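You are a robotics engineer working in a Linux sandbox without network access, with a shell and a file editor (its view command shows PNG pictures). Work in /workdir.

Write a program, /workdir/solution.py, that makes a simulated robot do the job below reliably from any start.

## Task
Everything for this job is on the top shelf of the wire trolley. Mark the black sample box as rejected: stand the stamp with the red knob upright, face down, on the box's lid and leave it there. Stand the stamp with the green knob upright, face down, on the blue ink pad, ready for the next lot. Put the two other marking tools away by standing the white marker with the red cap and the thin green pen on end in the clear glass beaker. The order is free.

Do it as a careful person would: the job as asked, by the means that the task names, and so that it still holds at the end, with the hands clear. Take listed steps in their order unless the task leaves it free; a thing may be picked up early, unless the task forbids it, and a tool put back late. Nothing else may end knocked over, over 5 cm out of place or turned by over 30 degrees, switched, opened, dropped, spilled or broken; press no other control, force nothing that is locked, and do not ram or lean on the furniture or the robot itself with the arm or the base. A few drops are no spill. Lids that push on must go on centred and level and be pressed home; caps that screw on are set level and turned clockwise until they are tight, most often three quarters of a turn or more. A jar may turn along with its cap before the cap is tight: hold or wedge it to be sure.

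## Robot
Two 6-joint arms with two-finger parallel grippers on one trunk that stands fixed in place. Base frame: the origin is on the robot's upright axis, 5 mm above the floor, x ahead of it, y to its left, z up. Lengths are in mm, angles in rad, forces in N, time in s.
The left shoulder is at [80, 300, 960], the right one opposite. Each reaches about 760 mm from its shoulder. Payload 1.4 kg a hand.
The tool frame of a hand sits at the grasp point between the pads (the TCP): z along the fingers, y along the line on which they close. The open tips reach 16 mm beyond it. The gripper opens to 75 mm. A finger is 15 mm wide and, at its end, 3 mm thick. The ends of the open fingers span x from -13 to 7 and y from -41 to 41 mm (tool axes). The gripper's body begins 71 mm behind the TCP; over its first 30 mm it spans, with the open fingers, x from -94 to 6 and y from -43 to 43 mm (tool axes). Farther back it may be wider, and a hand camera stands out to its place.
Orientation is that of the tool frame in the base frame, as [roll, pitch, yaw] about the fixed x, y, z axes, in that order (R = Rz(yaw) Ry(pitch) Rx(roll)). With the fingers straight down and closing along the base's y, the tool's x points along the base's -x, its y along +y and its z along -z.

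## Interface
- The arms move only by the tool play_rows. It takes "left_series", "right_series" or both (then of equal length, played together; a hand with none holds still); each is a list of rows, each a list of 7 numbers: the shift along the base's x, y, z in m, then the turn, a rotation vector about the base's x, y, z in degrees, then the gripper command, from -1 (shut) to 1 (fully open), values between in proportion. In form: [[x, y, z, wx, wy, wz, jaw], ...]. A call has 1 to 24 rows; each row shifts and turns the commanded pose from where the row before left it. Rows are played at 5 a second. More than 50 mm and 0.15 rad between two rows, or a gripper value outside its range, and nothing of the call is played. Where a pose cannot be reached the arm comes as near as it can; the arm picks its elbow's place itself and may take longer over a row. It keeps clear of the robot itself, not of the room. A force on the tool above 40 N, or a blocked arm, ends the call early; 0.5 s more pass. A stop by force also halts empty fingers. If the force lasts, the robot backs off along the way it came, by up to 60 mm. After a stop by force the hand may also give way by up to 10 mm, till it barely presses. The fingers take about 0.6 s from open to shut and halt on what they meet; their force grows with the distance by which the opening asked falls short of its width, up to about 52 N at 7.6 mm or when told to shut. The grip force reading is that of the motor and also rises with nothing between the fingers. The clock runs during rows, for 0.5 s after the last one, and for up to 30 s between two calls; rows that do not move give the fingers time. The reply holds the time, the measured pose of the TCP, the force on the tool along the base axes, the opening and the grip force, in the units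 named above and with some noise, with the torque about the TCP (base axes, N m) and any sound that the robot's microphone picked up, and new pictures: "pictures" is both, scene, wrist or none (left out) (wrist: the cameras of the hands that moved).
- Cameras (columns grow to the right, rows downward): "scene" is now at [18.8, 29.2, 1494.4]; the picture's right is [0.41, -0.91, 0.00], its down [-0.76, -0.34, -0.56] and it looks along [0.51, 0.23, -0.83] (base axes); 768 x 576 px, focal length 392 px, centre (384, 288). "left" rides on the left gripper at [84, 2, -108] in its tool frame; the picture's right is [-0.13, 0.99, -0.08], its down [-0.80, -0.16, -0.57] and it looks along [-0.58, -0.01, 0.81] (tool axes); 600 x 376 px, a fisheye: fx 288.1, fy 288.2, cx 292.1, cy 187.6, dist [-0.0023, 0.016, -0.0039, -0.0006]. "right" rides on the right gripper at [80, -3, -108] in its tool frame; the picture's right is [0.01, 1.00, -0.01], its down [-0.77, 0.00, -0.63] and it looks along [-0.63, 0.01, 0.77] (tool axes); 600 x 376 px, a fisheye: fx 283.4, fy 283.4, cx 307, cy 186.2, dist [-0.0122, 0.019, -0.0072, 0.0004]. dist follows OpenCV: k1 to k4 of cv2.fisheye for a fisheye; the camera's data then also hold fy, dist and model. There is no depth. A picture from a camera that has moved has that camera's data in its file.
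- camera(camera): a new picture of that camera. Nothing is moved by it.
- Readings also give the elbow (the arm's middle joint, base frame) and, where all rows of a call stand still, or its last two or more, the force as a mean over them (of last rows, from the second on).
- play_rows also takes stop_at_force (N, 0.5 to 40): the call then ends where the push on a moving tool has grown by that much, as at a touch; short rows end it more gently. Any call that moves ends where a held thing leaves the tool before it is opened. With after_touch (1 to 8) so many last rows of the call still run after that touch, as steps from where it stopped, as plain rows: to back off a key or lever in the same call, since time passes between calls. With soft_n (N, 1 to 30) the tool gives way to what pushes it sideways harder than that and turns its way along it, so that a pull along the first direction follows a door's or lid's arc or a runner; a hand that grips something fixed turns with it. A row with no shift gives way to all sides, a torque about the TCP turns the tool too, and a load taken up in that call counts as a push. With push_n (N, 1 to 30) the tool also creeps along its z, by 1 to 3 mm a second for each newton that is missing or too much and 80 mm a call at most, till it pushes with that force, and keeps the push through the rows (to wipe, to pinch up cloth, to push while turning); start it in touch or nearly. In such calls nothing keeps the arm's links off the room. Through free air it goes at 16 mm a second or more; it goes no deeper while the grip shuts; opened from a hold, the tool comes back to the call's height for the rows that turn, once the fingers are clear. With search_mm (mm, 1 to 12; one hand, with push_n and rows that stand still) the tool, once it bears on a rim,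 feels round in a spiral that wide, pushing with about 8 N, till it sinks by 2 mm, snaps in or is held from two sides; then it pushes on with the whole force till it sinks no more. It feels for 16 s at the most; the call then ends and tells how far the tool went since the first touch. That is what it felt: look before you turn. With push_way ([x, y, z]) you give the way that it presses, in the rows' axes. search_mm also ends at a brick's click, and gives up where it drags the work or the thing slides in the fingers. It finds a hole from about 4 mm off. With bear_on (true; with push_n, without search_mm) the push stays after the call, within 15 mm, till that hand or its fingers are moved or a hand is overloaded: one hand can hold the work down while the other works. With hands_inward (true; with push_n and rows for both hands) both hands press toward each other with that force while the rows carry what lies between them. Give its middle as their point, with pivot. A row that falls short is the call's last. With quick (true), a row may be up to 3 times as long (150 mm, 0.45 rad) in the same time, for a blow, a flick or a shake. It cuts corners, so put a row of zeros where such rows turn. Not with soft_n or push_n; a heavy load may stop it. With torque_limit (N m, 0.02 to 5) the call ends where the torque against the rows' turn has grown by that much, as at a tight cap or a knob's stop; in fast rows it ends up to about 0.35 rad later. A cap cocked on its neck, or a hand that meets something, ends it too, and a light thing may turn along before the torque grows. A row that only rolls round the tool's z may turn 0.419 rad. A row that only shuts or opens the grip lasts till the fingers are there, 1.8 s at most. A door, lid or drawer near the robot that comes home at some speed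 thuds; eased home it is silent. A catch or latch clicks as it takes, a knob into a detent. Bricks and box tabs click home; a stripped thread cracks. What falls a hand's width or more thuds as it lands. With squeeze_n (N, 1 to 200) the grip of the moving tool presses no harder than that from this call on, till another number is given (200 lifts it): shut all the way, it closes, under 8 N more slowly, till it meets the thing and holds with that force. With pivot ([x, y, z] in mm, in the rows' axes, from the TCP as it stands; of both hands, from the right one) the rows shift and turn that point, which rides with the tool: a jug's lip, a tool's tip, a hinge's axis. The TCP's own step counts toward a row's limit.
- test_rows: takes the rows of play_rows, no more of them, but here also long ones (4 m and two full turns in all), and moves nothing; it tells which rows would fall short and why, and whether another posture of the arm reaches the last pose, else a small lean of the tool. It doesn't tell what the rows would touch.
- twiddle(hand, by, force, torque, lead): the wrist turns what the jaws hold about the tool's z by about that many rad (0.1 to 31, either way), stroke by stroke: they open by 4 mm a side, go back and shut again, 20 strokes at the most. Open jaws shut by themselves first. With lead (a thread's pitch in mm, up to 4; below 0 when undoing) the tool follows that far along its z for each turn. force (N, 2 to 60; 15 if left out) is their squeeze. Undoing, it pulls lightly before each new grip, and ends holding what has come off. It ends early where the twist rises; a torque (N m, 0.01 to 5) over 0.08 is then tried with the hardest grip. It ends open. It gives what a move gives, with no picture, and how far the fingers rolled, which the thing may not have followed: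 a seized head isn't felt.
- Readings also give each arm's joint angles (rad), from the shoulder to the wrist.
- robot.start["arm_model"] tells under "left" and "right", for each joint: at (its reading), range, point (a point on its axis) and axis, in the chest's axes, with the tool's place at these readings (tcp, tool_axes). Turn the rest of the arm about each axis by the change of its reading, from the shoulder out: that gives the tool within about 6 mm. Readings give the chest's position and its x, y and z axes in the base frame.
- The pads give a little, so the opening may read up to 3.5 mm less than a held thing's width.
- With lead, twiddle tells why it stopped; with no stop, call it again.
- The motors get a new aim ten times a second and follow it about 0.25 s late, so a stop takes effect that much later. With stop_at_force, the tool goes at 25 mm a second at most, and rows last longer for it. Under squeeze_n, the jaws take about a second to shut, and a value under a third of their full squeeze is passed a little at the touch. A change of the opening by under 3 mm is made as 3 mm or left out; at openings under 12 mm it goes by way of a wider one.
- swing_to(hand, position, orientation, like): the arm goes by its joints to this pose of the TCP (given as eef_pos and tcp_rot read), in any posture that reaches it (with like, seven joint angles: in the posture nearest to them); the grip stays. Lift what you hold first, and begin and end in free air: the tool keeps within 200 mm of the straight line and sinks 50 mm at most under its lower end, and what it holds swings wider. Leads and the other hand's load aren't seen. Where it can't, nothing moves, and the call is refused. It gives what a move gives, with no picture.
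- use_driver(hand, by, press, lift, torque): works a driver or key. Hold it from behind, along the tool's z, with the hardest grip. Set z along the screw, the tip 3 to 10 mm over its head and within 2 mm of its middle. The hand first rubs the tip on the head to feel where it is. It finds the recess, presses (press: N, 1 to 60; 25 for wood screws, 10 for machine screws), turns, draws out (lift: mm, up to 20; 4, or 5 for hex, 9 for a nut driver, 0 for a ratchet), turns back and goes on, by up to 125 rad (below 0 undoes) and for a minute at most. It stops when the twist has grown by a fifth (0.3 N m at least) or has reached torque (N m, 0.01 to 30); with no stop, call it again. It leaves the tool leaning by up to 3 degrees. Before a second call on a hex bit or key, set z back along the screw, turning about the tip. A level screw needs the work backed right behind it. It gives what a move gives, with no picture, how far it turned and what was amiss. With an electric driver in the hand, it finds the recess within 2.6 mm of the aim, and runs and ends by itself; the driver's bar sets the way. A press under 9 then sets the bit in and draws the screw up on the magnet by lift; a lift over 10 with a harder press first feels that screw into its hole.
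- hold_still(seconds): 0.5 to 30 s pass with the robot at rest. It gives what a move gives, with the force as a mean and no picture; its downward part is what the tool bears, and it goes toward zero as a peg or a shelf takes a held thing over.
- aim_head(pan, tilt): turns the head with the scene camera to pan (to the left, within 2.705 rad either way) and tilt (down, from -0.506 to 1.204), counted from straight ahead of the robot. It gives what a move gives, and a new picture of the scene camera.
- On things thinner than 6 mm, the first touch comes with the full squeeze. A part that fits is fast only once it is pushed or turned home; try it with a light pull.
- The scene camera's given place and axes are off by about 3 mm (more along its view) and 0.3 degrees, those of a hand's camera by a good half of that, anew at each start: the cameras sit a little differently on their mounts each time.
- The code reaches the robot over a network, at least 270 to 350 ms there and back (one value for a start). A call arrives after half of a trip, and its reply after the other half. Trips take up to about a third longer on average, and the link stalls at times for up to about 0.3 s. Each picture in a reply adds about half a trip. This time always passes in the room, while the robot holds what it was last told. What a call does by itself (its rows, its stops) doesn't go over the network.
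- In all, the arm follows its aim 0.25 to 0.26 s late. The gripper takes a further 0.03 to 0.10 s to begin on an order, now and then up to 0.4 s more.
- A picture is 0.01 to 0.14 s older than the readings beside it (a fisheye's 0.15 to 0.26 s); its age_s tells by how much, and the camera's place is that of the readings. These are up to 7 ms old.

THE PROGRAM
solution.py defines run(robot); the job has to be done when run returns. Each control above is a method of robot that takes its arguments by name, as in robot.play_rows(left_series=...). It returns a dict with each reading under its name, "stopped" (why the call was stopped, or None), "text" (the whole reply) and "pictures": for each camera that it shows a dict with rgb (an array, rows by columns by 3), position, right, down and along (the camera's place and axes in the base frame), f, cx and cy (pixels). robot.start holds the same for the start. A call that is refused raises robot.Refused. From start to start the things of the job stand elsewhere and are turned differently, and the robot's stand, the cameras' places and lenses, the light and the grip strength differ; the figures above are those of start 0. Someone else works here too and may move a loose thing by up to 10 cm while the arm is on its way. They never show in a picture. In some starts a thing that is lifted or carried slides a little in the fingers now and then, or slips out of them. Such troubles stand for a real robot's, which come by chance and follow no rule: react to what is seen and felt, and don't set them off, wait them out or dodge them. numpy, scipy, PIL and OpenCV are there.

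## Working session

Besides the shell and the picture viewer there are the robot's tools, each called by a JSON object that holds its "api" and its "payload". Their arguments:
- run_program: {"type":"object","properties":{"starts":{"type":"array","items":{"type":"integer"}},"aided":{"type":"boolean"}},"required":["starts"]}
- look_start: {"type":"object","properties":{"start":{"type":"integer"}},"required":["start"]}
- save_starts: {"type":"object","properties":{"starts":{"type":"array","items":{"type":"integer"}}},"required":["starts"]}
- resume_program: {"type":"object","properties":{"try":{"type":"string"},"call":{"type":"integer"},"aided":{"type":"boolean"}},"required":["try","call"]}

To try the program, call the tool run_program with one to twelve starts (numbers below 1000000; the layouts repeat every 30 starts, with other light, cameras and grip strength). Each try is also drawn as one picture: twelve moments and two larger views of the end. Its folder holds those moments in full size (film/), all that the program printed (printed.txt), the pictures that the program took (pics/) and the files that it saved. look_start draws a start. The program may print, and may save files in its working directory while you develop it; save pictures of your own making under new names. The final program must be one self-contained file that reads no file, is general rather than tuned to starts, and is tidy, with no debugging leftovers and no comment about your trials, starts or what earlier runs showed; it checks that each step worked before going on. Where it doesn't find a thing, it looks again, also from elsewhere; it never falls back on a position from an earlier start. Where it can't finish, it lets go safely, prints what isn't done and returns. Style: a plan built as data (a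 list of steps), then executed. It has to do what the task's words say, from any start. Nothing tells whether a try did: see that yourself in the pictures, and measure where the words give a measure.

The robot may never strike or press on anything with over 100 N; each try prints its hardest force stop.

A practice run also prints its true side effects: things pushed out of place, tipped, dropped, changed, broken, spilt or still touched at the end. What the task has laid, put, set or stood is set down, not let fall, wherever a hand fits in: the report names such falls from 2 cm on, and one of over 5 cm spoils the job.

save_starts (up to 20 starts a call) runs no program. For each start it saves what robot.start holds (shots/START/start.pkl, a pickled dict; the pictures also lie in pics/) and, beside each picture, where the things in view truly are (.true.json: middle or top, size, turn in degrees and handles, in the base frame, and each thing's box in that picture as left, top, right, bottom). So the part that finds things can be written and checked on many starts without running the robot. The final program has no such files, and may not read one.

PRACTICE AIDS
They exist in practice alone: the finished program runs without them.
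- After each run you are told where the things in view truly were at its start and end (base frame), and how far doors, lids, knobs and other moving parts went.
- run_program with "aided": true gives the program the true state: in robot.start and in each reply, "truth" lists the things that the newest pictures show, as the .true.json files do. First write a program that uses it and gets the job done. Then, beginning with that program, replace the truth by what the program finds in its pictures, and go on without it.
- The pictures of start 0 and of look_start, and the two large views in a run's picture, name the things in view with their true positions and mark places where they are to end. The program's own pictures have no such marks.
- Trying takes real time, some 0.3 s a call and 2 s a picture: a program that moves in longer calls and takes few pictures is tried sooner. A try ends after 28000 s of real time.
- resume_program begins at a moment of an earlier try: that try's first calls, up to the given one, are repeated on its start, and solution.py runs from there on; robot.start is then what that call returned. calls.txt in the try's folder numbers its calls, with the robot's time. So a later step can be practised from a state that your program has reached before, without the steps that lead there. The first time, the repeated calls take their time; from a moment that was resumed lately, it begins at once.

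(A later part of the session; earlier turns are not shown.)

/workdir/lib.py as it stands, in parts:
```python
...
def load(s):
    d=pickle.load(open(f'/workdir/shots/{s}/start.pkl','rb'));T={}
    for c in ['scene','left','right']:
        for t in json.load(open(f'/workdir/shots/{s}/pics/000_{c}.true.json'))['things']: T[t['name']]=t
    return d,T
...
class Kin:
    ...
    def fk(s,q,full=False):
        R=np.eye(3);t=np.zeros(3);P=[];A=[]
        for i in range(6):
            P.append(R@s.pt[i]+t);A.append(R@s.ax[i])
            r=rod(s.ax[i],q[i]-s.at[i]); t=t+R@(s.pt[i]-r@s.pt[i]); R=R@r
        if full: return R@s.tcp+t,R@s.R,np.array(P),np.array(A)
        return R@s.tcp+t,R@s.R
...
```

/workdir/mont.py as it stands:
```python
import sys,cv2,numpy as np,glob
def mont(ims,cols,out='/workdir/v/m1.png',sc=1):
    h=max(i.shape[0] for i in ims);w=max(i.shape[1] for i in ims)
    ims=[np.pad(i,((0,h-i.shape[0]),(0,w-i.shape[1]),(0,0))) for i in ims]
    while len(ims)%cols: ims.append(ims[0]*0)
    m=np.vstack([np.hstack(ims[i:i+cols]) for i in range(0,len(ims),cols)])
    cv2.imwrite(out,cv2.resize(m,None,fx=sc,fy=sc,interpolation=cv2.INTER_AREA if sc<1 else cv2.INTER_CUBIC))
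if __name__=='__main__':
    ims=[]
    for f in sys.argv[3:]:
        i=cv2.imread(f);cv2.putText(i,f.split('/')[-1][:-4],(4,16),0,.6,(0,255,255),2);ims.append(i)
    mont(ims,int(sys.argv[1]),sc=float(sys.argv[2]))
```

View /workdir/v/m2.png

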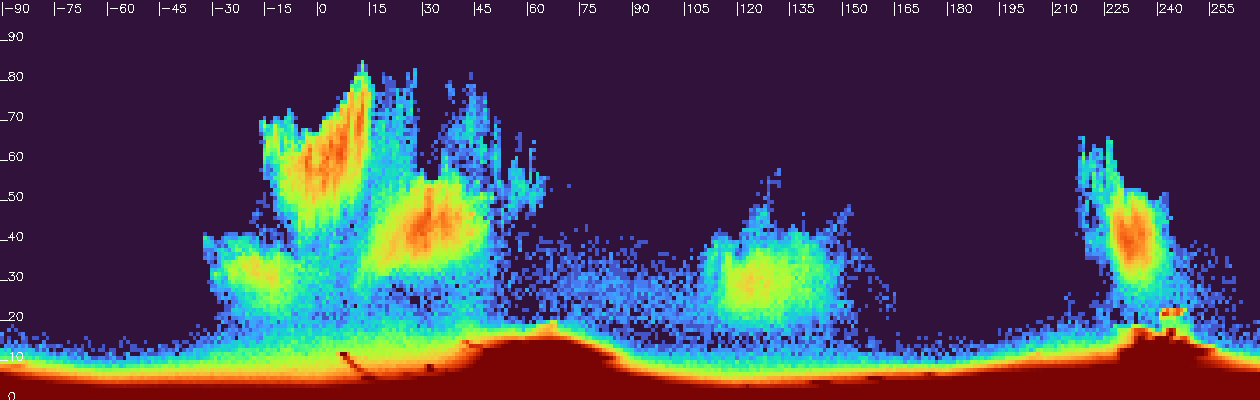

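View /workdir/v/m1.png

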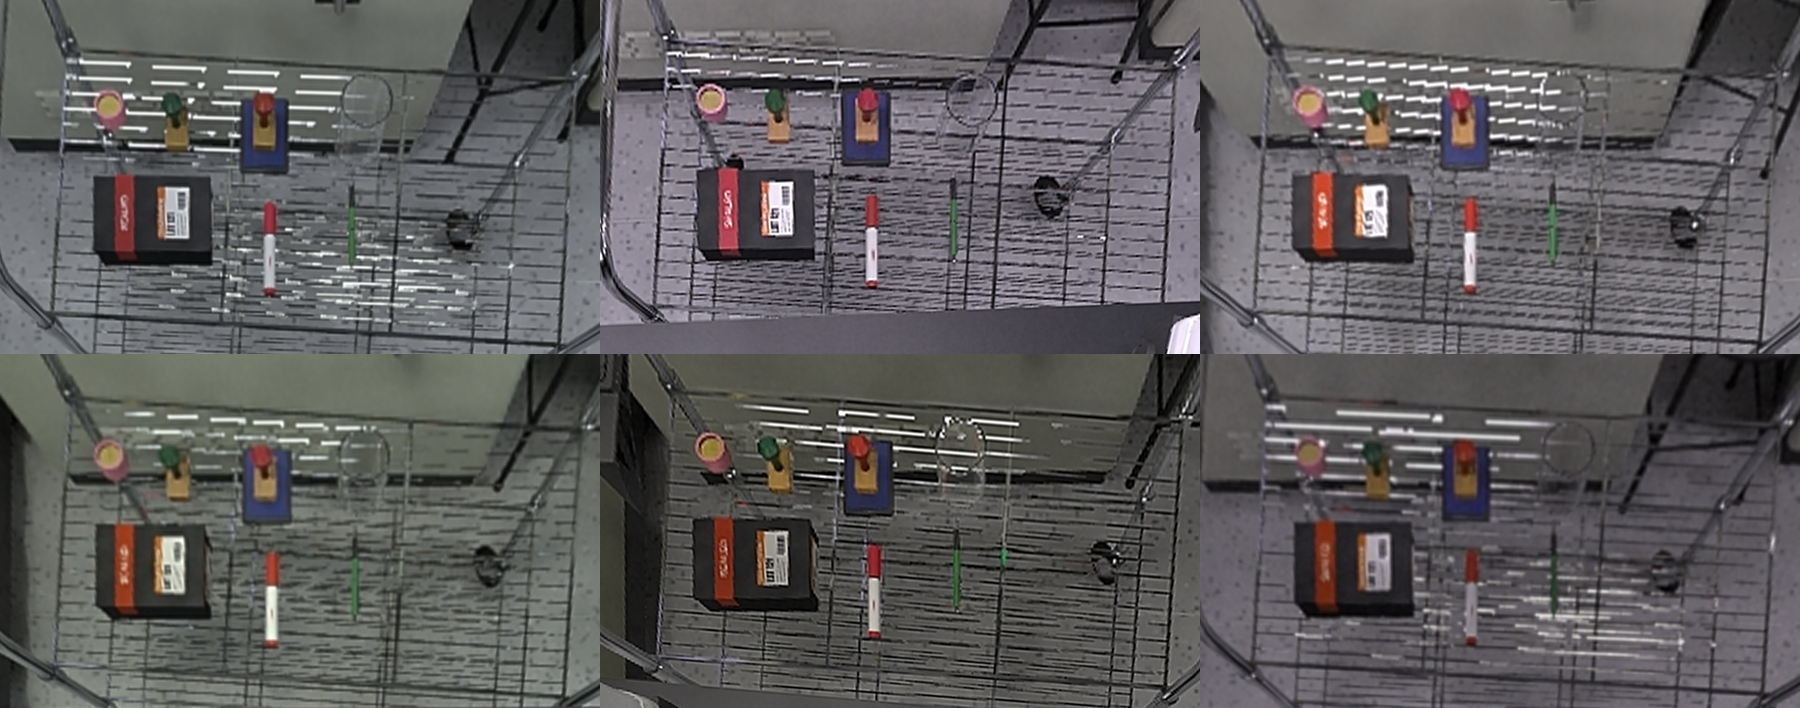

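```bash
cd /workdir; mkdir -p src; cat > src/a_base.py <<'E'
"""Stand two stamps on the sample box and the ink pad, and two pens in the beaker.

The head camera maps the trolley's top shelf. Each picture of a hand's camera is fitted to
that map, which tells where the hand truly is and whether a thing has moved. Grasps are chosen
by a search over reach and clearance. Lengths are in mm; poses are 4 x 4 matrices.
"""
from dataclasses import dataclass, field
from itertools import product

import cv2
import numpy as np
from scipy import ndimage
from scipy.spatial import ConvexHull
from scipy.spatial.transform import Rotation

UP = np.array([0.0, 0.0, 1.0])
DEG = np.pi / 180


# ---------------------------------------------------------------- poses

def shift(x=0.0, y=0.0, z=0.0):
    x, y, z = np.broadcast_arrays(x, y, z)
    pose = np.tile(np.eye(4), x.shape + (1, 1))
    pose[..., :3, 3] = np.stack([x, y, z], -1)
    return pose


def turn(axis, degrees):
    angle = np.asarray(degrees, float) * DEG
    i, j = {"x": (1, 2), "y": (2, 0), "z": (0, 1)}[axis]
    pose = np.tile(np.eye(4), angle.shape + (1, 1))
    pose[..., i, i] = pose[..., j, j] = np.cos(angle)
    pose[..., j, i] = np.sin(angle)
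    pose[..., i, j] = -np.sin(angle)
    return pose


def make_pose(axes, position):
    pose = np.eye(4)
    pose[:3, :3], pose[:3, 3] = axes, position
    return pose


def place(pose, points):
    """Points given in a pose's frame, in the frame that the pose is given in."""
    return points @ np.swapaxes(pose[..., :3, :3], -1, -2) + pose[..., None, :3, 3]


def nudged(pose, step):
    """The pose after a shift and a turn about its own origin, both along the base's axes."""
    return make_pose(Rotation.from_rotvec(step[3:6]).as_matrix() @ pose[:3, :3], pose[:3, 3] + step[:3])


def step_between(start, end):
    """The step that nudges start into end."""
    spin = Rotation.from_matrix(end[:3, :3] @ start[:3, :3].T).as_rotvec()
    return np.r_[end[:3, 3] - start[:3, 3], spin]


def length(vectors):
    return np.linalg.norm(vectors, axis=-1)


def unit(vectors):
    return vectors / (length(vectors)[..., None] + 1e-12)


def heading(vector):
    return np.arctan2(vector[..., 1], vector[..., 0]) / DEG


def ramp(values, low, high):
    return np.clip((values - low) / (high - low), 0, 1)


def combinations(*ranges):
    return np.array(list(product(*ranges)), float).T


inverse = np.linalg.inv


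E
cat > src/b_shapes.py <<'E'
# ---------------------------------------------------------------- shapes of the things

class Part:
    """A convex piece of a thing. Its outline is looked for in the colour map of that name."""

    def __init__(self, colour, corners):
        self.colour, self.corners = colour, np.array(corners, float)
        self.faces = np.unique(ConvexHull(self.corners).equations.round(5), axis=0)


def slab(colour, x, y, z, chamfer=0.0):
    rim = [(a - np.sign(a) * u, b - np.sign(b) * (chamfer - u)) for a, b, u in product(x, y, {0.0, chamfer})]
    return Part(colour, [(a, b, c) for (a, b), c in product(rim, z)])


def turned(colour, *rings):
    """A round part about the z axis, from (height, radius) pairs."""
    angles = np.arange(20) * np.pi / 10
    return Part(colour, [(r * np.cos(a), r * np.sin(a), z) for z, r in rings for a in angles])


@dataclass
class Shape:
    """A thing as it stands: the origin is the middle of its foot and z is its upright axis."""
    parts: list
    bulk: list           # prisms round it: (half x, half y, corner radius, bottom, top)
    key: int = 0         # the part whose colour shows where to search
    grip_at: float = 0   # height at which it is held to stand it somewhere
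    width: float = 0     # its width there

    @property
    def height(self):
        return max(prism[4] for prism in self.bulk)


def stamp_shape(colour):
    return Shape([turned(colour, (41, 6), (63, 14.5), (74, 8)), turned(colour, (18, 6), (41, 6)),
                  slab("wood", (-30, 30), (-16, 16), (3, 18), 2.5)],
                 [(30, 16, 3, 0, 18), (15, 15, 15, 18, 74)], grip_at=62, width=29)


MARKER = Shape([turned("red", (89, 9), (135, 8.5)), turned("white", (8, 8.5), (89, 8.5)),
                turned("red", (0, 8), (8, 8))], [(9, 9, 9, 0, 135)], grip_at=117, width=18)
PEN = Shape([turned("green", (8, 5), (95, 5)), turned("black", (95, 5), (125, 4.5))],
            [(5, 5, 5, 0, 142)], grip_at=113, width=10)
PAD = Shape([slab("blue", (-49, 49), (-31, 31), (13.8, 14)), slab(None, (-55, 55), (-37, 37), (0, 13))],
            [(55, 37, 3, 0, 14)])
BOX = Shape([slab("red", (-56, 56), (25, 51), (54.8, 55.2)), slab("black", (-56, 56), (-80, 80), (0, 55)),
             slab("white", (-38, 38), (-52, -18), (54.8, 55.2))], [(57, 83, 2, 0, 56)])
BEAKER = Shape([], [(37, 37, 37, 0, 95)])
MOULD = Shape([turned("pink", (0, 20.5), (26, 20.5))], [(21, 21, 21, 0, 26)])


@dataclass(eq=False)
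class Thing:
    name: str
    shape: Shape
    pose: np.ndarray = None
    stretch: np.ndarray = field(default_factory=lambda: np.ones(3))

    @property
    def position(self):
        return self.pose[:3, 3]

    def sized(self):
        return self.pose @ np.diag([*self.stretch, 1])


E
cat > src/c_vision.py <<'E'
# ---------------------------------------------------------------- pictures

def colour_maps(rgb):
    """How much each pixel looks like each colour (0 to about 1), whatever the light and cast."""
    image = cv2.GaussianBlur(rgb.astype(np.float32), (0, 0), 0.6) + 1
    grey = image.mean(2)
    usual = np.percentile(grey, 65)
    plain = (grey > 0.7 * usual) & (image.max(2) < 245)
    image /= np.median(image[plain] / grey[plain][:, None], 0)
    hue = cv2.cvtColor(image / 255, cv2.COLOR_RGB2HSV)[..., 0]
    hue = (hue + 90) % 360 - 90
    vivid = np.ptp(image, axis=2) / (image.max(2) + 0.13 * usual)

    def hues(low, high, soft):
        return ramp(hue, low - soft, low) * ramp(hue, high + soft, high)

    redder = ramp(hue - 22 * vivid, 10, 2)
    return {
        "red": hues(-18, 40, 14) * redder * ramp(vivid, 0.15, 0.55),
        "wood": hues(0, 50, 12) * (1 - redder) * ramp(vivid, 0.12, 0.42),
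        "pink": hues(-38, -8, 14) * ramp(vivid, 0.1, 0.28) * ramp(vivid, 0.58, 0.46),
        "green": hues(108, 160, 22) * ramp(vivid, 0.07, 0.32),
        "blue": hues(215, 250, 20) * ramp(vivid, 0.13, 0.42),
        "white": ramp(grey / usual, 0.85, 1.6) * ramp(vivid, 0.4, 0.1),
        "black": ramp(grey / usual, 0.85, 0.4) * ramp(vivid, 0.35, 0.12),
        "shade": np.log(rgb.astype(np.float32).mean(2) / usual + 0.15),
    }


class Picture:
    def __init__(self, data):
        axes = Rotation.from_matrix(np.array([data["right"], data["down"], data["along"]]).T)
        self.pose = make_pose(axes.as_matrix(), data["position"])
        self.focal = np.array([data["f"], data.get("fy", data["f"])])
        self.centre = np.array([data["cx"], data["cy"]]) - 0.5
        self.fisheye = data.get("dist")
        self.size = np.array(data["rgb"].shape[1::-1])
        self.maps = colour_maps(data["rgb"])
        self.screens = []    # (pose, part) of whatever of the robot is in view

    def project(self, points):
        seen = (points - self.pose[:3, 3]) @ self.pose[:3, :3]
        if self.fisheye is None:
            return seen[..., :2] / np.maximum(seen[..., 2:], 1) * self.focal + self.centre
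        off_axis = length(seen[..., :2]) + 1e-9
        angle = np.minimum(np.arctan2(off_axis, seen[..., 2]), 1.6)
        radius = angle * np.polyval([*self.fisheye[::-1], 1], angle ** 2)
        return seen[..., :2] * (radius / off_axis)[..., None] * self.focal + self.centre

    def covers(self, pixels, margin=4):
        inside = np.all((pixels > margin) & (pixels < self.size - 1 - margin), -1)
        if self.fisheye is None:
            return inside
        return inside & (length((pixels - self.centre) / self.focal) < 1.02)

    def sample(self, name, pixels):
        return ndimage.map_coordinates(self.maps[name], [pixels[..., 1], pixels[..., 0]], order=1)

    def shows(self, points, things=()):
        """Which of the points are in the picture with nothing in front of them."""
        clear = self.covers(self.project(points))
        solids = [(thing.sized(), part) for thing in things for part in thing.shape.parts]
        for pose, part in self.screens + solids:
            faces = part.faces @ inverse(pose)
            at_point = points @ faces[:, :3].T + faces[:, 3] + 0.4
            rate = self.pose[:3, 3] @ faces[:, :3].T + faces[:, 3] + 0.4 - at_point + 1e-9
            crossing = -at_point / rate
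            enters = np.where(rate < 0, crossing, 0).max(1).clip(0)
            leaves = np.where(rate > 0, crossing, 1).min(1).clip(None, 1)
            clear &= enters >= leaves
        return clear


def outline(part, eye, spacing):
    """Points along a part's outline as seen from eye, and the outward direction at each."""
    sight = unit(part.corners.mean(0) - eye)
    across = unit(np.cross(sight, [0.48, 0.64, 0.6]))
    rays = part.corners - eye
    flat = rays @ np.array([across, np.cross(sight, across)]).T / (rays @ sight)[:, None]
    order = cv2.convexHull((1000 * flat).astype(np.float32), returnPoints=False)[:, 0]
    order = np.r_[order, order[0]]
    loop = part.corners[order]
    way = np.r_[0, np.cumsum(length(np.diff(flat[order], axis=0)))] * length(rays.mean(0))
    count = int(np.clip(way[-1] / spacing, 8, 200 / spacing))
    marks = (np.arange(count) + 0.5) * way[-1] / count
    points = np.stack([np.interp(marks, way, loop[:, i]) for i in range(3)], -1)
    along = np.diff(loop, axis=0)[np.searchsorted(way, marks) - 1]
    return points, unit(np.cross(along, points - eye))


@dataclass
class Edges:
    """The visible outline points of a thing, and how far off the picture shows each."""
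    points: np.ndarray
    slopes: np.ndarray    # pixels across the outline for each mm that a point moves
    misses: np.ndarray    # pixels
    weights: np.ndarray

    def agreement(self):
        return np.sum((np.abs(self.misses) < 1.6) & (self.weights > 0.3)) / (len(self.misses) + 2)


def find_edges(picture, thing, others, reach):
    pose = thing.sized()
    eye = (inverse(pose) @ picture.pose)[:3, 3]
    parts = [part for part in thing.shape.parts if part.colour]
    outlines = [outline(part, eye, 3.5) for part in parts]
    colours = np.concatenate([[part.colour] * len(line[0]) for part, line in zip(parts, outlines)])
    points = place(pose, np.concatenate([line[0] for line in outlines]))
    outward = np.concatenate([line[1] for line in outlines]) @ thing.pose[:3, :3].T
    shown = picture.shows(points, {thing, *others})
    points, outward, colours = points[shown], outward[shown], colours[shown]
    pixels = picture.project(points)
    jacobian = np.stack([picture.project(points + axis) - pixels for axis in np.eye(3)], -1)
    along = np.einsum("nij,nj->ni", jacobian, np.cross(outward, unit(points - picture.pose[:3, 3])))
    normals = unit(along[:, ::-1] * [-1, 1])
    offsets = np.arange(-reach - 1.5, reach + 1.6, 0.5)
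    probes = pixels[:, None] + normals[:, None] * offsets[:, None]
    profile = np.zeros(probes.shape[:2])
    for colour in set(colours):
        profile[colours == colour] = picture.sample(colour, probes[colours == colour])
    drop = profile[:, :-4] - profile[:, 4:]
    best = np.argmax(drop[:, 1:-1] * (1 - 0.4 * (offsets[3:-3] / reach) ** 2), 1)
    before, peak, after = (drop[np.arange(len(best)), best + i] for i in range(3))
    fine = np.clip((after - before) / (2 * np.maximum(2 * peak - before - after, 1e-3)), -1, 1)
    return Edges(points, np.einsum("ni,nij->nj", normals, jacobian), offsets[3:-3][best] + 0.5 * fine,
                 ramp(peak, 0.1, 0.4))


def fit(pictures, freedom, others=(), camera=None, reaches=(5, 3, 2, 2)):
    """Moves things, and the camera of a single picture, until the outlines lie on the edges.

    freedom gives for each thing how far it may be off: shift, turn and stretch, three each.
    camera is (pivot, covariance) of a step about that pivot. Returns that step and its
    covariance.
    """
    things = list(freedom)
    spread = np.concatenate([freedom[thing] for thing in things] + [np.zeros(6)])
    prior = np.diag(1 / np.maximum(spread, 1e-5) ** 2)
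    if camera:
        pivot = shift(*camera[0])
        mount = inverse(pivot) @ pictures[0].pose
        prior[-6:, -6:] = inverse(camera[1])
    total = np.zeros(len(spread))
    for reach in reaches:
        rows, misses, weights = [], [], []
        for picture, (i, thing) in product(pictures, enumerate(things)):
            edges = find_edges(picture, thing, [*things, *others], reach)
            lever, axes = edges.points - thing.position, thing.pose[:3, :3]
            block = np.zeros((len(lever), len(spread)))
            block[:, 9 * i:9 * i + 9] = np.c_[edges.slopes, np.cross(lever, edges.slopes),
                                              (edges.slopes @ axes) * (lever @ axes)]
            if camera:
                block[:, -6:] = -np.c_[edges.slopes, np.cross(edges.points - pivot[:3, 3], edges.slopes)]
            rows.append(block), misses.append(edges.misses), weights.append(edges.weights)
        rows, misses, weights = map(np.concatenate, (rows, misses, weights))
        step = np.zeros(len(spread))
        for scale in (reach, reach / 2, 0.8, 0.8):
            trust = 0.6 * weights / (1 + ((misses - rows @ step) / scale) ** 2)
            normal = rows.T @ (rows * trust[:, None]) + prior
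            step = np.linalg.solve(normal, rows.T @ (trust * misses) - prior @ total)
        total += step
        for thing, change in zip(things, step[:-6].reshape(-1, 9)):
            thing.pose, thing.stretch = nudged(thing.pose, change), thing.stretch + change[6:]
        if camera:
            pivot = nudged(pivot, step[-6:])
            pictures[0].pose = pivot @ mount
    return total[-6:], inverse(normal)[-6:, -6:]


def probes_of(thing, eye, depth):
    """For each coloured part: its colour, and points just inside and just outside its outline."""
    pose = thing.sized()
    for part in thing.shape.parts:
        if part.colour:
            points, outward = outline(part, place(inverse(pose), eye)[0], 9)
            yield part.colour, place(pose, points - depth * outward), place(pose, points + depth * outward)


def contrast(picture, colour, inside, outside):
    return picture.sample(colour, picture.project(inside)) - picture.sample(colour, picture.project(outside))


E
cat > dev.py <<'E'
import glob,pickle,sys,os
import numpy as np,cv2
from mont import mont
src=''.join(open(f).read() for f in sorted(glob.glob('/workdir/src/[a-y]_*.py')))
open('/workdir/sol.py','w').write(src)
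from sol import *
import sol
SH={'reject stamp':stamp_shape('red'),'pass stamp':stamp_shape('green'),'marker pen':MARKER,'pen':PEN,'ink pad':PAD,'sample box':BOX,'lab beaker':BEAKER,'filled resin mould':MOULD}
def true_things(T):
    out={}
    for n,t in T.items():
        if n not in SH: continue
        s=SH[n];c=np.array(t['centre']);th=Thing(n,s)
        if s in (MARKER,PEN): th.pose=shift(*c)@turn('z',t['yaw'])@turn('y',90)@shift(z=-s.height/2)
        else: th.pose=shift(c[0],c[1],t['foot_top_z'][0])@turn('z',t['yaw'])
        if s is BEAKER: th.pose=th.pose@shift(2,0,0)
        if s is BOX: th.stretch=np.array(t['size'])/[112,160,55]
        out[n]=th
    return out
def draw(pic,rgb,things,sc=1,col=(0,255,255)):
    im=cv2.resize((255*(rgb[...,::-1]/255.)**.75).astype('uint8'),None,fx=sc,fy=sc,interpolation=cv2.INTER_CUBIC)
    for t in things:
        if t.pose is None: continue
        if t.shape.parts: P=find_edges(pic,t,[a for a in things if a.pose is not None],2).points
        else: a=np.arange(24)*np.pi/12;P=place(t.pose,np.c_[35*np.cos(a),35*np.sin(a),94+0*a])
        for u in (pic.project(P)+.5)*sc-.5:
            if abs(u).max()<5000: cv2.circle(im,(int(u[0]*16),int(u[1]*16)),10,col,-1,cv2.LINE_AA,4)
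    return im
def frames(pat):
    for f in sorted(glob.glob(pat)):
        L=pickle.load(open(f,'rb'));T={}
        for i,(n,k,r) in enumerate(L):
            T.update({t['name']:t for t in r.get('truth') or []})
            for h,c in (r.get('pictures') or {}).items(): yield f.split('/')[-2],i,h,c,r,dict(T),L
E
cat > t5.py <<'E'
from dev import *
res=[];ims=[]
for run,i,h,c,r,T,L in frames('runs/00[36]*/log.pkl'):
    if h=='scene': continue
    pic=Picture(c);th=[t for t in true_things(T).values() if t.shape.parts]
    tcp=np.array(r[h+'_eef_pos']);p0=pic.pose.copy()
    rng=np.random.default_rng(0);best=np.zeros(6)
    pr=[p for t in th for p in probes_of(t,pic.pose[:3,3],4)]
    for sc in (1,.4,.2):
        S=best+rng.normal(size=(800,6))*[7,7,7,.05,.05,.05]*sc;S[0]=best
        Rm=Rotation.from_rotvec(S[:,3:]).as_matrix();f=lambda P:(P-tcp-S[:,None,:3])@Rm+tcp
        s=sum(contrast(pic,col,f(a),f(b)).sum(1) for col,a,b in pr);best=S[s.argmax()]
    pic.pose=nudged(shift(*tcp),best)@shift(*-tcp)@p0
    st,cov=fit([pic],{t:np.r_[.5,.5,.3,0,0,.01,[.01*(t.shape is BOX)]*3] for t in th},camera=(tcp,np.diag(np.r_[[20]*3,[.2]*3]**2)),reaches=(8,5,3,2,2))
    e=step_between(shift(*tcp),pic.pose@inverse(p0)@shift(*tcp))
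    res.append((run,i,h,e,cov,r[h+'_joint angles'],pic.pose,{t.name:(t.pose,t.stretch) for t in th}))
    if run=='003_start0':
        if i in(0,4,7,11,13,15,16,18,20,21,23,24): print(run,i,h[0],e[:3].round(0),(e[3:]/DEG).round(1),(np.sqrt(np.diag(cov))/[1,1,1,DEG,DEG,DEG]).round(1))
        if i in(7,15,21,24): ims.append(draw(pic,c['rgb'],th,2)[:460,300:])
pickle.dump(res,open('errs.pkl','wb'));mont(ims,2)
E
time python3 t5.py
```

```text
003_start0 0 r [  7. -14.   2.] [-2.8  3.  -0.6] [2.7 2.3 2.8 0.4 0.4 0.2]
003_start0 0 l [3. 2. 4.] [-2.9  2.9  1.2] [1.8 1.6 1.4 0.3 0.3 0.1]
003_start0 4 l [-2.  9. -3.] [-2.2  3.3 -0.2] [2.  1.7 1.  0.3 0.5 0.2]
003_start0 7 l [-4.  9. -3.] [-2.2  3.3 -0.7] [0.6 0.5 0.4 0.2 0.3 0.2]
003_start0 11 l [-2.  5. -5.] [-2.9  2.8 -0.7] [0.6 0.5 0.4 0.2 0.3 0.2]
003_start0 13 l [-1.  1.  0.] [-2.8  2.8  0.5] [0.8 0.6 0.7 0.2 0.2 0.1]
003_start0 15 l [-1.  6.  2.] [-1.7  3.4  1.1] [0.5 0.4 0.5 0.2 0.2 0.1]
003_start0 16 l [1. 6. 1.] [-1.8  3.5  1.3] [1.  0.9 0.7 0.2 0.3 0.1]
003_start0 18 r [  4. -12.  -3.] [-1.7  3.7 -0.6] [1.8 1.  1.9 0.3 0.3 0.2]
003_start0 20 r [  2. -12. -11.] [-1.3  3.5 -0.7] [1.1 0.9 1.  0.2 0.2 0.2]
003_start0 21 r [  9.  -6. -19.] [-1.3  3.8  0.3] [1.3 1.3 1.  0.2 0.2 0.2]
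003_start0 23 r [  6. -15.  -6.] [-2.   3.4 -0.7] [1.4 0.7 1.4 0.3 0.3 0.2]
003_start0 24 r [  5. -13.  -4.] [-2.3  3.5 -0.5] [1.  0.6 1.  0.2 0.3 0.2]
real	0m24.350s
user	0m39.087s
sys	0m0.170s
```

View /workdir/v/m1.png

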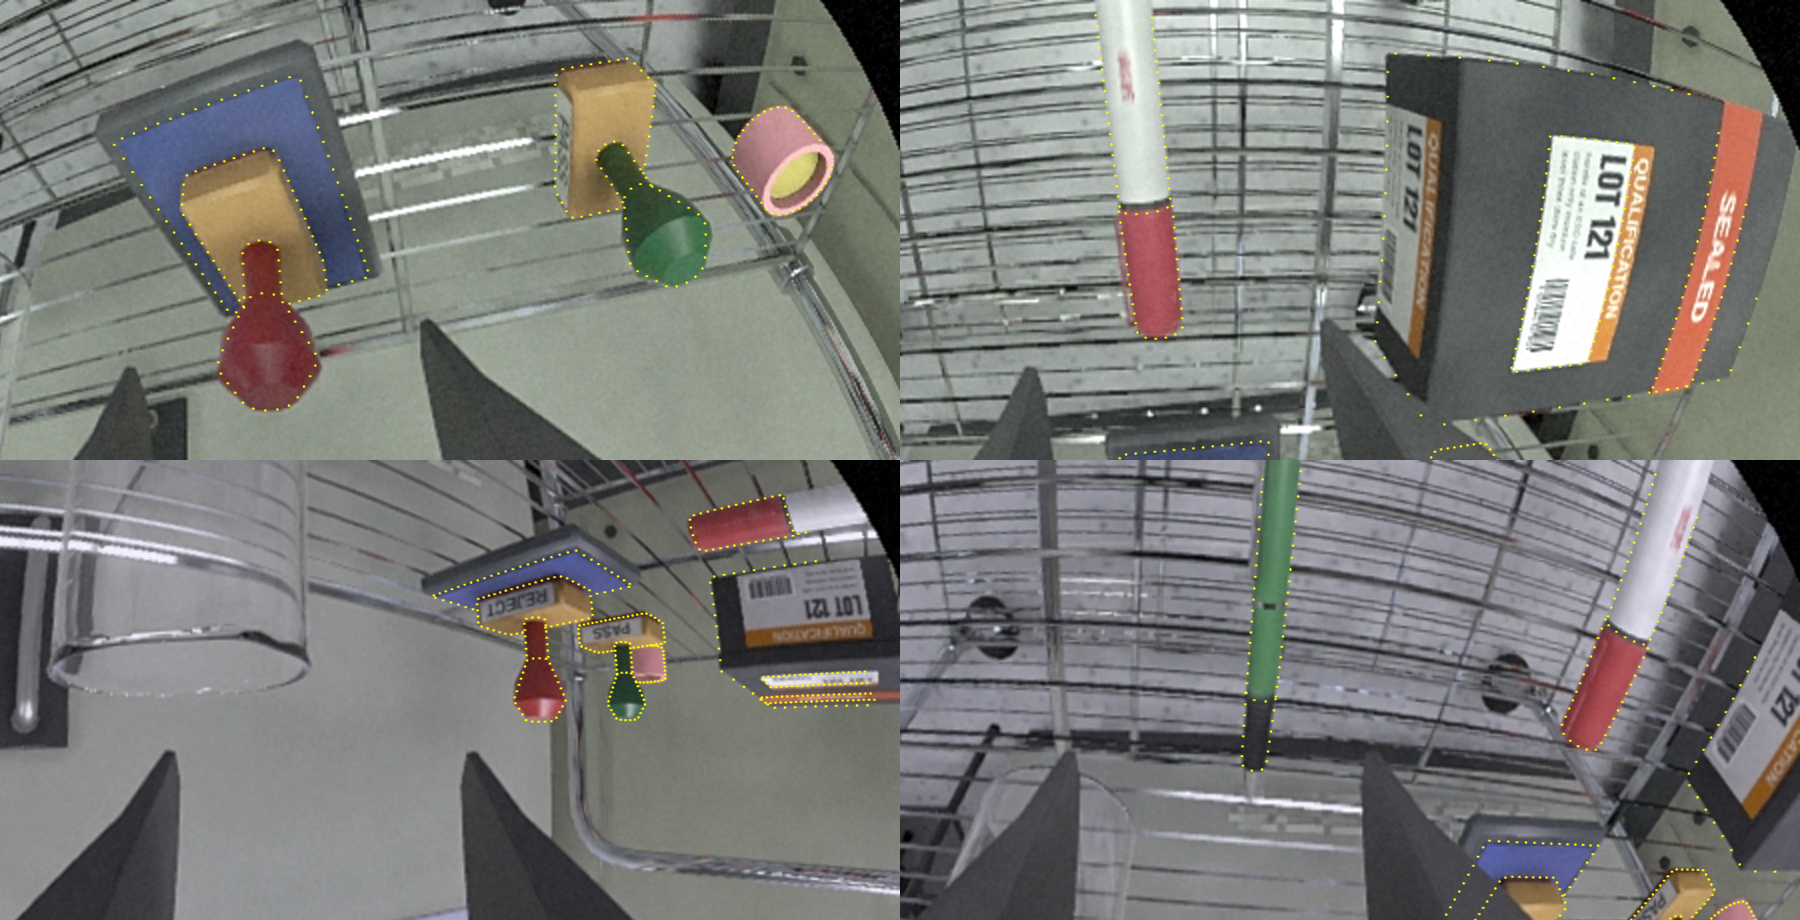

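```bash
cd /workdir; cat > t6.py <<'E'
from dev import *
from lib import Kin,J
np.set_printoptions(suppress=True,linewidth=150)
res=pickle.load(open('errs.pkl','rb'))
for run in sorted({r[0] for r in res}):
    st=pickle.load(open(f'runs/{run}/log.pkl','rb'))[0][2]
    for h in('left','right'):
        k=Kin(st['arm_model'][h],np.array(st['chest position']));A=[];b=[];W=[]
        for r in res:
            if r[0]!=run or r[2]!=h: continue
            p,R,P,Ax=k.fk(np.array(r[5])[J],True)
            A.append(np.vstack([np.cross(Ax,p-P).T,Ax.T]));b.append(r[3]);W.append(np.linalg.cholesky(inverse(r[4]+np.diag(np.r_[[1.5]*3,[.005]*3]**2))).T)
        A,b,W=map(np.array,(A,b,W));w=np.ones(len(A))
        for _ in range(6):
            x=np.linalg.lstsq(np.vstack(W@A*w[:,None,None]),np.concatenate(np.einsum('nij,nj->ni',W,b)*w[:,None]),rcond=None)[0]
            e=b-A@x;w=1/np.sqrt(1+(length(np.einsum('nij,nj->ni',W,e))/4)**2)
        print(run[4:],h[0],(x/DEG).round(1),'raw',length(b[:,:3]).round(0)[:6],'res',length(e[:,:3]).round(0)[:7],(length(e[:,3:])/DEG).round(1)[:7])
E
python3 t6.py
cat > t7.py <<'E'
from dev import *
np.set_printoptions(suppress=True,linewidth=150)
res={r[:3]:r for r in pickle.load(open('errs.pkl','rb'))}
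acc={}
for run,i,h,c,r,T,L in frames('runs/00[36]*/log.pkl'):
    if h=='scene' or i==0: continue
    R=res[run,i,h];pic=Picture(c);pic.pose=R[6]
    th=[Thing(n,SH[n],p,s) for n,(p,s) in R[7].items()]
    for t in th:
        if length(t.position-pic.pose[:3,3])>330: continue
        for j,part in enumerate(t.shape.parts):
            if not part.colour: continue
            u=Thing('',Shape([part],[]),t.pose,t.stretch);e=find_edges(pic,u,th,4)
            if e.agreement()<.4: continue
            P=place(inverse(t.pose),e.points);g=e.slopes@t.pose[:3,:3]
            lo,hi=part.corners.min(0),part.corners.max(0);f=((P-lo)/(hi-lo)).clip(0,1)
            acc.setdefault((t.name,j,tuple(lo.round(1).tolist()),tuple(hi.round(1).tolist())),[]).append(np.c_[g*(1-f),g*f,e.misses,e.weights])
for k,v in sorted(acc.items()):
    v=np.vstack(v);A=v[:,:6];b=v[:,6];x=np.zeros(6)
    if k[3][2]-k[2][2]<1: A[:,[2,5]]=0
    for _ in range(6):
        w=v[:,7]/(1+((b-A@x)/1)**2);x=np.linalg.solve(A.T@(A*w[:,None])+3*np.eye(6),A.T@(w*b))
    print(k,(k[2]+x[:3]).round(1),(k[3]+x[3:]).round(1))
E
python3 t7.py
```

```text
start0 l [-1.8  1.4 -2.6  3.7 -3.3 -0.8] raw [ 5. 10. 10. 11. 10. 11.] res [6. 4. 3. 3. 2. 4. 2.] [0.6 0.4 0.5 0.6 0.6 0.6 0.4]
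start0 r [-1.6  3.1 -5.9  6.5 -0.5 -0.9] raw [16. 13. 15. 16. 22. 17.] res [11.  5.  6.  5.  6.  6.  2.] [0.4 0.4 0.8 0.8 1.8 0.3 0.4]
start1 l [-0.9 -2.6  4.7 -4.  -2.6 -2.5] raw [9. 6. 7. 6. 3. 3.] res [14.  0.  4.  2.  3.  4.] [0.6 0.4 0.5 0.4 0.2 0.2]
start1 r [-0.7  0.8 -1.4  1.4 -0.3 -0.2] raw [5. 6. 5. 7. 7. 8.] res [3. 3. 2. 2. 2. 3. 4.] [0.4 0.2 0.2 0.9 0.1 0.1 0.7]
start13 l [-1.2  1.  -0.7  0.5 -1.   1.2] raw [ 7.  6.  9.  7.  9. 10.] res [3. 3. 1. 4. 4. 3.] [0.1 0.3 0.4 0.3 0.2 0.2]
start13 r [-1.2 -0.3  0.6 -0.3 -2.1  0.1] raw [5. 4. 5. 5. 3. 2.] res [4. 2. 2. 6. 1. 2. 4.] [0.3 0.4 0.3 0.7 0.2 0.2 0.6]
start18 l [ 0.5  0.7 -1.3  1.   2.2 -0.3] raw [6. 4. 3. 2. 2. 3.] res [2. 3. 2. 3. 3. 3.] [0.2 0.4 0.3 0.  0.7 0.2]
start18 r [ 0.4  2.2 -3.   1.6  1.2 -1.7] raw [ 6.  5.  8. 11.  9.  8.] res [ 2.  2.  2.  2.  3.  4. 19.] [0.6 0.2 0.3 0.4 0.2 0.2 2. ]
start3 l [-0.2  2.2 -3.5  4.3  1.5 -1.1] raw [ 7. 13. 11.  8.  5.  9.] res [7. 4. 3. 2. 3. 4.] [0.8 0.6 0.3 0.5 0.7 0.5]
start3 r [-0.2  3.1 -5.1  5.5  2.3 -3.4] raw [11. 10. 12. 16. 15. 17.] res [6. 3. 2. 5. 4. 6. 6.] [0.7 0.4 0.4 0.6 0.2 0.2 0.6]
start6 l [-1.7  0.7 -0.8  0.9 -3.4 -0.7] raw [5. 6. 6. 4. 2. 4.] res [5. 3. 2. 2. 3. 2.] [0.3 0.3 0.2 0.5 0.4 0.5]
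start6 r [-0.3  0.8 -0.8  0.4  0.2 -4. ] raw [2. 6. 7. 8. 8. 8.] res [ 5.  1.  2.  3.  1.  2. 10.] [0.7 0.9 0.2 0.6 0.3 0.3 0.9]
start8 l [-0.6  2.8 -4.3  3.8  0.2 -1.8] raw [ 6. 12. 12.  9.  6. 11.] res [6. 2. 2. 4. 2. 5.] [0.4 0.4 0.3 0.4 0.5 0.2]
start8 r [-0.6  0.9 -1.5  1.2 -0.2 -0.3] raw [6. 5. 4. 7. 7. 7.] res [6. 2. 3. 2. 3. 3. 8.] [1.  0.4 0.3 0.8 0.1 0.1 0.7]
('filled resin mould', 0, (-20.5, -20.5, 0.0), (20.5, 20.5, 26.0)) [-21.2 -20.7  -0.3] [20.7 21.1 26.3]
('ink pad', 0, (-49.0, -31.0, 13.8), (49.0, 31.0, 14.0)) [-49.  -30.7  13.8] [48.5 30.9 14. ]
('marker pen', 0, (-9.0, -9.0, 89.0), (9.0, 9.0, 135.0)) [-9.4 -9.2 89. ] [  9.   9. 135.]
('marker pen', 1, (-8.5, -8.5, 8.0), (8.5, 8.5, 89.0)) [-8.2 -7.9  8.3] [ 7.   8.3 86.6]
('marker pen', 2, (-8.0, -8.0, 0.0), (8.0, 8.0, 8.0)) [-8.1 -8.2  0.4] [8.4 7.9 7.8]
('pass stamp', 0, (-14.5, -14.5, 41.0), (14.5, 14.5, 74.0)) [-14.7 -14.3  42.5] [14.1 14.7 73.7]
('pass stamp', 2, (-30.0, -16.0, 3.0), (30.0, 16.0, 18.0)) [-30.6 -15.2   5.1] [29.3 15.6 18.3]
('pen', 0, (-5.0, -5.0, 8.0), (5.0, 5.0, 95.0)) [-4.8 -4.6 10.6] [ 4.1  4.7 93.4]
('pen', 1, (-5.0, -5.0, 95.0), (5.0, 5.0, 125.0)) [-4.5 -4.8 94.8] [  4.8   4.8 125. ]
('reject stamp', 0, (-14.5, -14.5, 41.0), (14.5, 14.5, 74.0)) [-15.2 -15.   40.5] [14.9 15.4 73.8]
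('reject stamp', 1, (-6.0, -6.0, 18.0), (6.0, 6.0, 41.0)) [-5.6 -6.2 18.8] [ 6.   5.9 40.9]
('reject stamp', 2, (-30.0, -16.0, 3.0), (30.0, 16.0, 18.0)) [-29.2 -15.6   4.5] [29.5 15.1 18.2]
('sample box', 0, (-56.0, 25.0, 54.8), (56.0, 51.0, 55.2)) [-58.   24.5  54.8] [56.9 51.2 55.2]
('sample box', 1, (-56.0, -80.0, 0.0), (56.0, 80.0, 55.0)) [-55.7 -79.9   0.2] [55.7 80.3 55.2]
('sample box', 2, (-38.0, -52.0, 54.8), (38.0, -18.0, 55.2)) [-38.  -50.9  54.8] [ 37.9 -18.4  55.2]
```

```bash
cd /workdir; python3 - <<'E'
import re
s=open('src/b_shapes.py').read()
s=s.replace('(41, 6), (63, 14.5), (74, 8)','(41, 6), (63, 14.8), (74, 8)').replace('(-30, 30), (-16, 16), (3, 18), 2.5','(-30, 30), (-15.7, 15.7), (4.5, 18.2), 2.5')
s=s.replace('turned("white", (8, 8.5), (89, 8.5))','turned("white", (8, 8.2), (87, 8.2))').replace('(8, 5), (95, 5)), turned("black", (95, 5), (125, 4.5))','(10, 4.8), (94, 4.8)), turned("black", (94.5, 4.9), (125, 4.4))').replace('(0, 20.5), (26, 20.5)','(0, 21), (26, 21)')
open('src/b_shapes.py','w').write(s)
E
cat > t8.py <<'E'
from dev import *
res={r[:3]:r for r in pickle.load(open('errs.pkl','rb'))}
ims=[]
for run,i,h,c,r,T,L in frames('runs/006*/log.pkl'):
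    if i not in (4,12,13,14): continue
    R=res[run,i,h];pic=Picture(c);pic.pose=R[6];b=true_things(T)['lab beaker']
    a=np.arange(12)*np.pi/6
    u=pic.project(b.position+[0,0,60]);d=length(b.position+[0,0,60]-pic.pose[:3,3]);sc=d/pic.focal[0]*1.7
    M=np.array([[sc,0,110-u[0]*sc],[0,sc,120-u[1]*sc]]);im=cv2.warpAffine(c['rgb'][...,::-1],M,(220,240),flags=cv2.INTER_CUBIC)
    for rr,z in((35,94),(34,1)):
        for p in pic.project(place(b.pose,np.c_[rr*np.cos(a),rr*np.sin(a),z+0*a])): cv2.circle(im,tuple(int(x) for x in M@[*p,1]+.5),1,(0,255,255),-1)
    ims.append(im)
mont(ims,8)
E
python3 t8.py
```

```text
(no output)
```

View /workdir/v/m1.png

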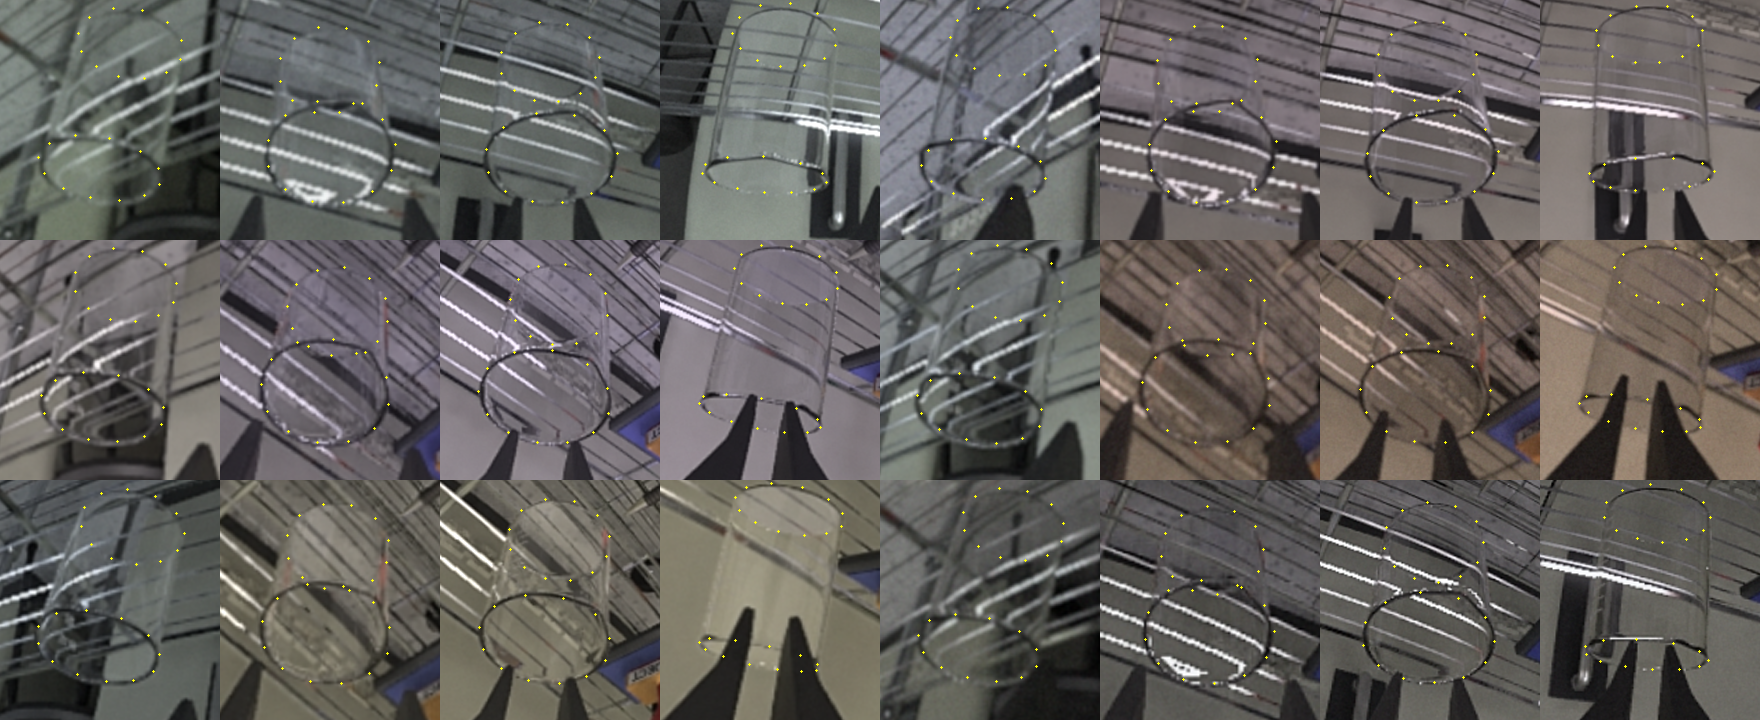

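```bash
cd /workdir; cat > src/d_find.py <<'E'
# ---------------------------------------------------------------- finding things

def floor_grid(centre, half_x, half_y, step, z):
    x, y = np.meshgrid(np.arange(-half_x, half_x, step), np.arange(-half_y, half_y, step), indexing="ij")
    return np.stack([x + centre[0], y + centre[1], np.full(x.shape, float(z))], -1)


def moved_by(image, offset):
    """The image as it reads at that offset (rows, columns) from each pixel."""
    matrix = np.array([[1, 0, -offset[1]], [0, 1, -offset[0]]], float)
    return cv2.warpAffine(image, matrix, image.shape[::-1], borderMode=cv2.BORDER_REPLICATE)


def rim_votes(picture, grid, things):
    """For each grid point: the evidence for a beaker's rim round it, and the share of it in view.

    The rim shows as a thin, mostly dark line. Lines that run on straight are wires and don't count.
    """
    step = grid[1, 0, 0] - grid[0, 0, 0]
    pixels = picture.project(grid)
    top = picture.sample("shade", pixels)
    coarse = grid[::4, ::4]
    shown = picture.shows(coarse.reshape(-1, 3), things).reshape(coarse.shape[:2])
    shown = cv2.resize(ndimage.binary_erosion(shown).astype(np.float32), top.shape[::-1])
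    pixel_size = length(grid.mean((0, 1)) - picture.pose[:3, 3]) / picture.focal[0]
    gap = max(2.2, 1.5 * pixel_size) / step
    votes, in_view = np.zeros_like(top), np.zeros_like(top)
    angles = np.arange(30) * np.pi / 30
    for angle in angles:
        out = np.array([np.cos(angle), np.sin(angle)])
        along = out[::-1] * [-1, 1] / step
        left, right = moved_by(top, gap * out) - top, moved_by(top, -gap * out) - top
        line = np.maximum(ramp(np.minimum(left, right), 0, 0.16), 0.6 * ramp(np.minimum(-left, -right), 0, 0.2))
        line = np.sqrt(line * np.maximum(moved_by(line, 4 * along), moved_by(line, -4 * along)))
        wire = np.sqrt(moved_by(line, 20 * along) * moved_by(line, -20 * along))
        line = (line - wire - 0.5 * cv2.blur(line - wire, (25, 25))) * shown
        for side in (-1, 1):
            votes += moved_by(line, side * RIM_RADIUS / step * out)
            in_view += moved_by(shown, side * RIM_RADIUS / step * out)
    return votes / (2 * len(angles)), in_view / (2 * len(angles))


E
sed -i 's/^BEAKER = .*/&\nRIM_RADIUS, RIM_HEIGHT = 34.5, 94.0/' src/b_shapes.py
cat > t8.py <<'E'
from dev import *
import time
res={r[:3]:r for r in pickle.load(open('errs.pkl','rb'))}
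out={}
for run,i,h,c,r,T,L in frames('runs/006*/log.pkl'):
    if i not in (3,4,12,13,14,15): continue
    pic=Picture(c);th=true_things(T);b=th['lab beaker']
    if h!='scene': pic.pose=res[run,i,h][6]
    g=floor_grid(b.position+[-60,0,0],200,250,1.25,b.position[2]+94);t=time.time()
    v,s=rim_votes(pic,g,th.values());d=length(g[...,:2]-b.position[:2])
    k=np.unravel_index(np.where(d<10,v,-1).argmax(),v.shape)
    out.setdefault(run,[]).append(f"{i}: {v[k]:.2f}/{v[d>15].max():.2f} e{d[k]:.0f} s{s[k]:.1f}")
for k,v in out.items(): print(k[4:],' | '.join(v))
print(time.time()-t)
E
python3 t8.py
```

```text
start1 3: 0.54/0.30 e10 s1.0 | 4: 0.14/0.17 e2 s1.0 | 12: 0.40/0.21 e2 s1.0 | 13: 0.46/0.21 e1 s1.0 | 14: 0.26/0.18 e4 s1.0 | 15: 0.15/0.19 e3 s1.0
start13 3: 0.47/0.34 e6 s1.0 | 4: 0.31/0.16 e3 s1.0 | 12: 0.36/0.17 e1 s1.0 | 13: 0.43/0.20 e1 s1.0 | 14: 0.25/0.18 e1 s1.0 | 15: 0.31/0.21 e2 s1.0
start18 3: 0.39/0.37 e7 s1.0 | 4: 0.27/0.21 e2 s1.0 | 12: 0.55/0.25 e1 s1.0 | 13: 0.48/0.19 e0 s1.0 | 14: 0.24/0.21 e1 s1.0 | 15: 0.28/0.21 e1 s1.0
start3 3: 0.44/0.31 e2 s1.0 | 4: 0.26/0.14 e3 s1.0 | 12: 0.38/0.18 e2 s1.0 | 13: 0.39/0.19 e1 s1.0 | 14: 0.24/0.19 e0 s1.0 | 15: 0.34/0.20 e2 s1.0
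start6 3: 0.46/0.31 e8 s1.0 | 4: 0.37/0.16 e2 s1.0 | 12: 0.45/0.17 e1 s1.0 | 13: 0.44/0.16 e0 s1.0 | 14: 0.08/0.19 e3 s1.0 | 15: 0.25/0.19 e1 s1.0
start8 3: 0.45/0.30 e2 s1.0 | 4: 0.16/0.16 e3 s1.0 | 12: 0.48/0.20 e2 s1.0 | 13: 0.50/0.20 e0 s1.0 | 14: 0.23/0.18 e3 s1.0 | 15: 0.33/0.24 e1 s1.0
0.17174053192138672
```

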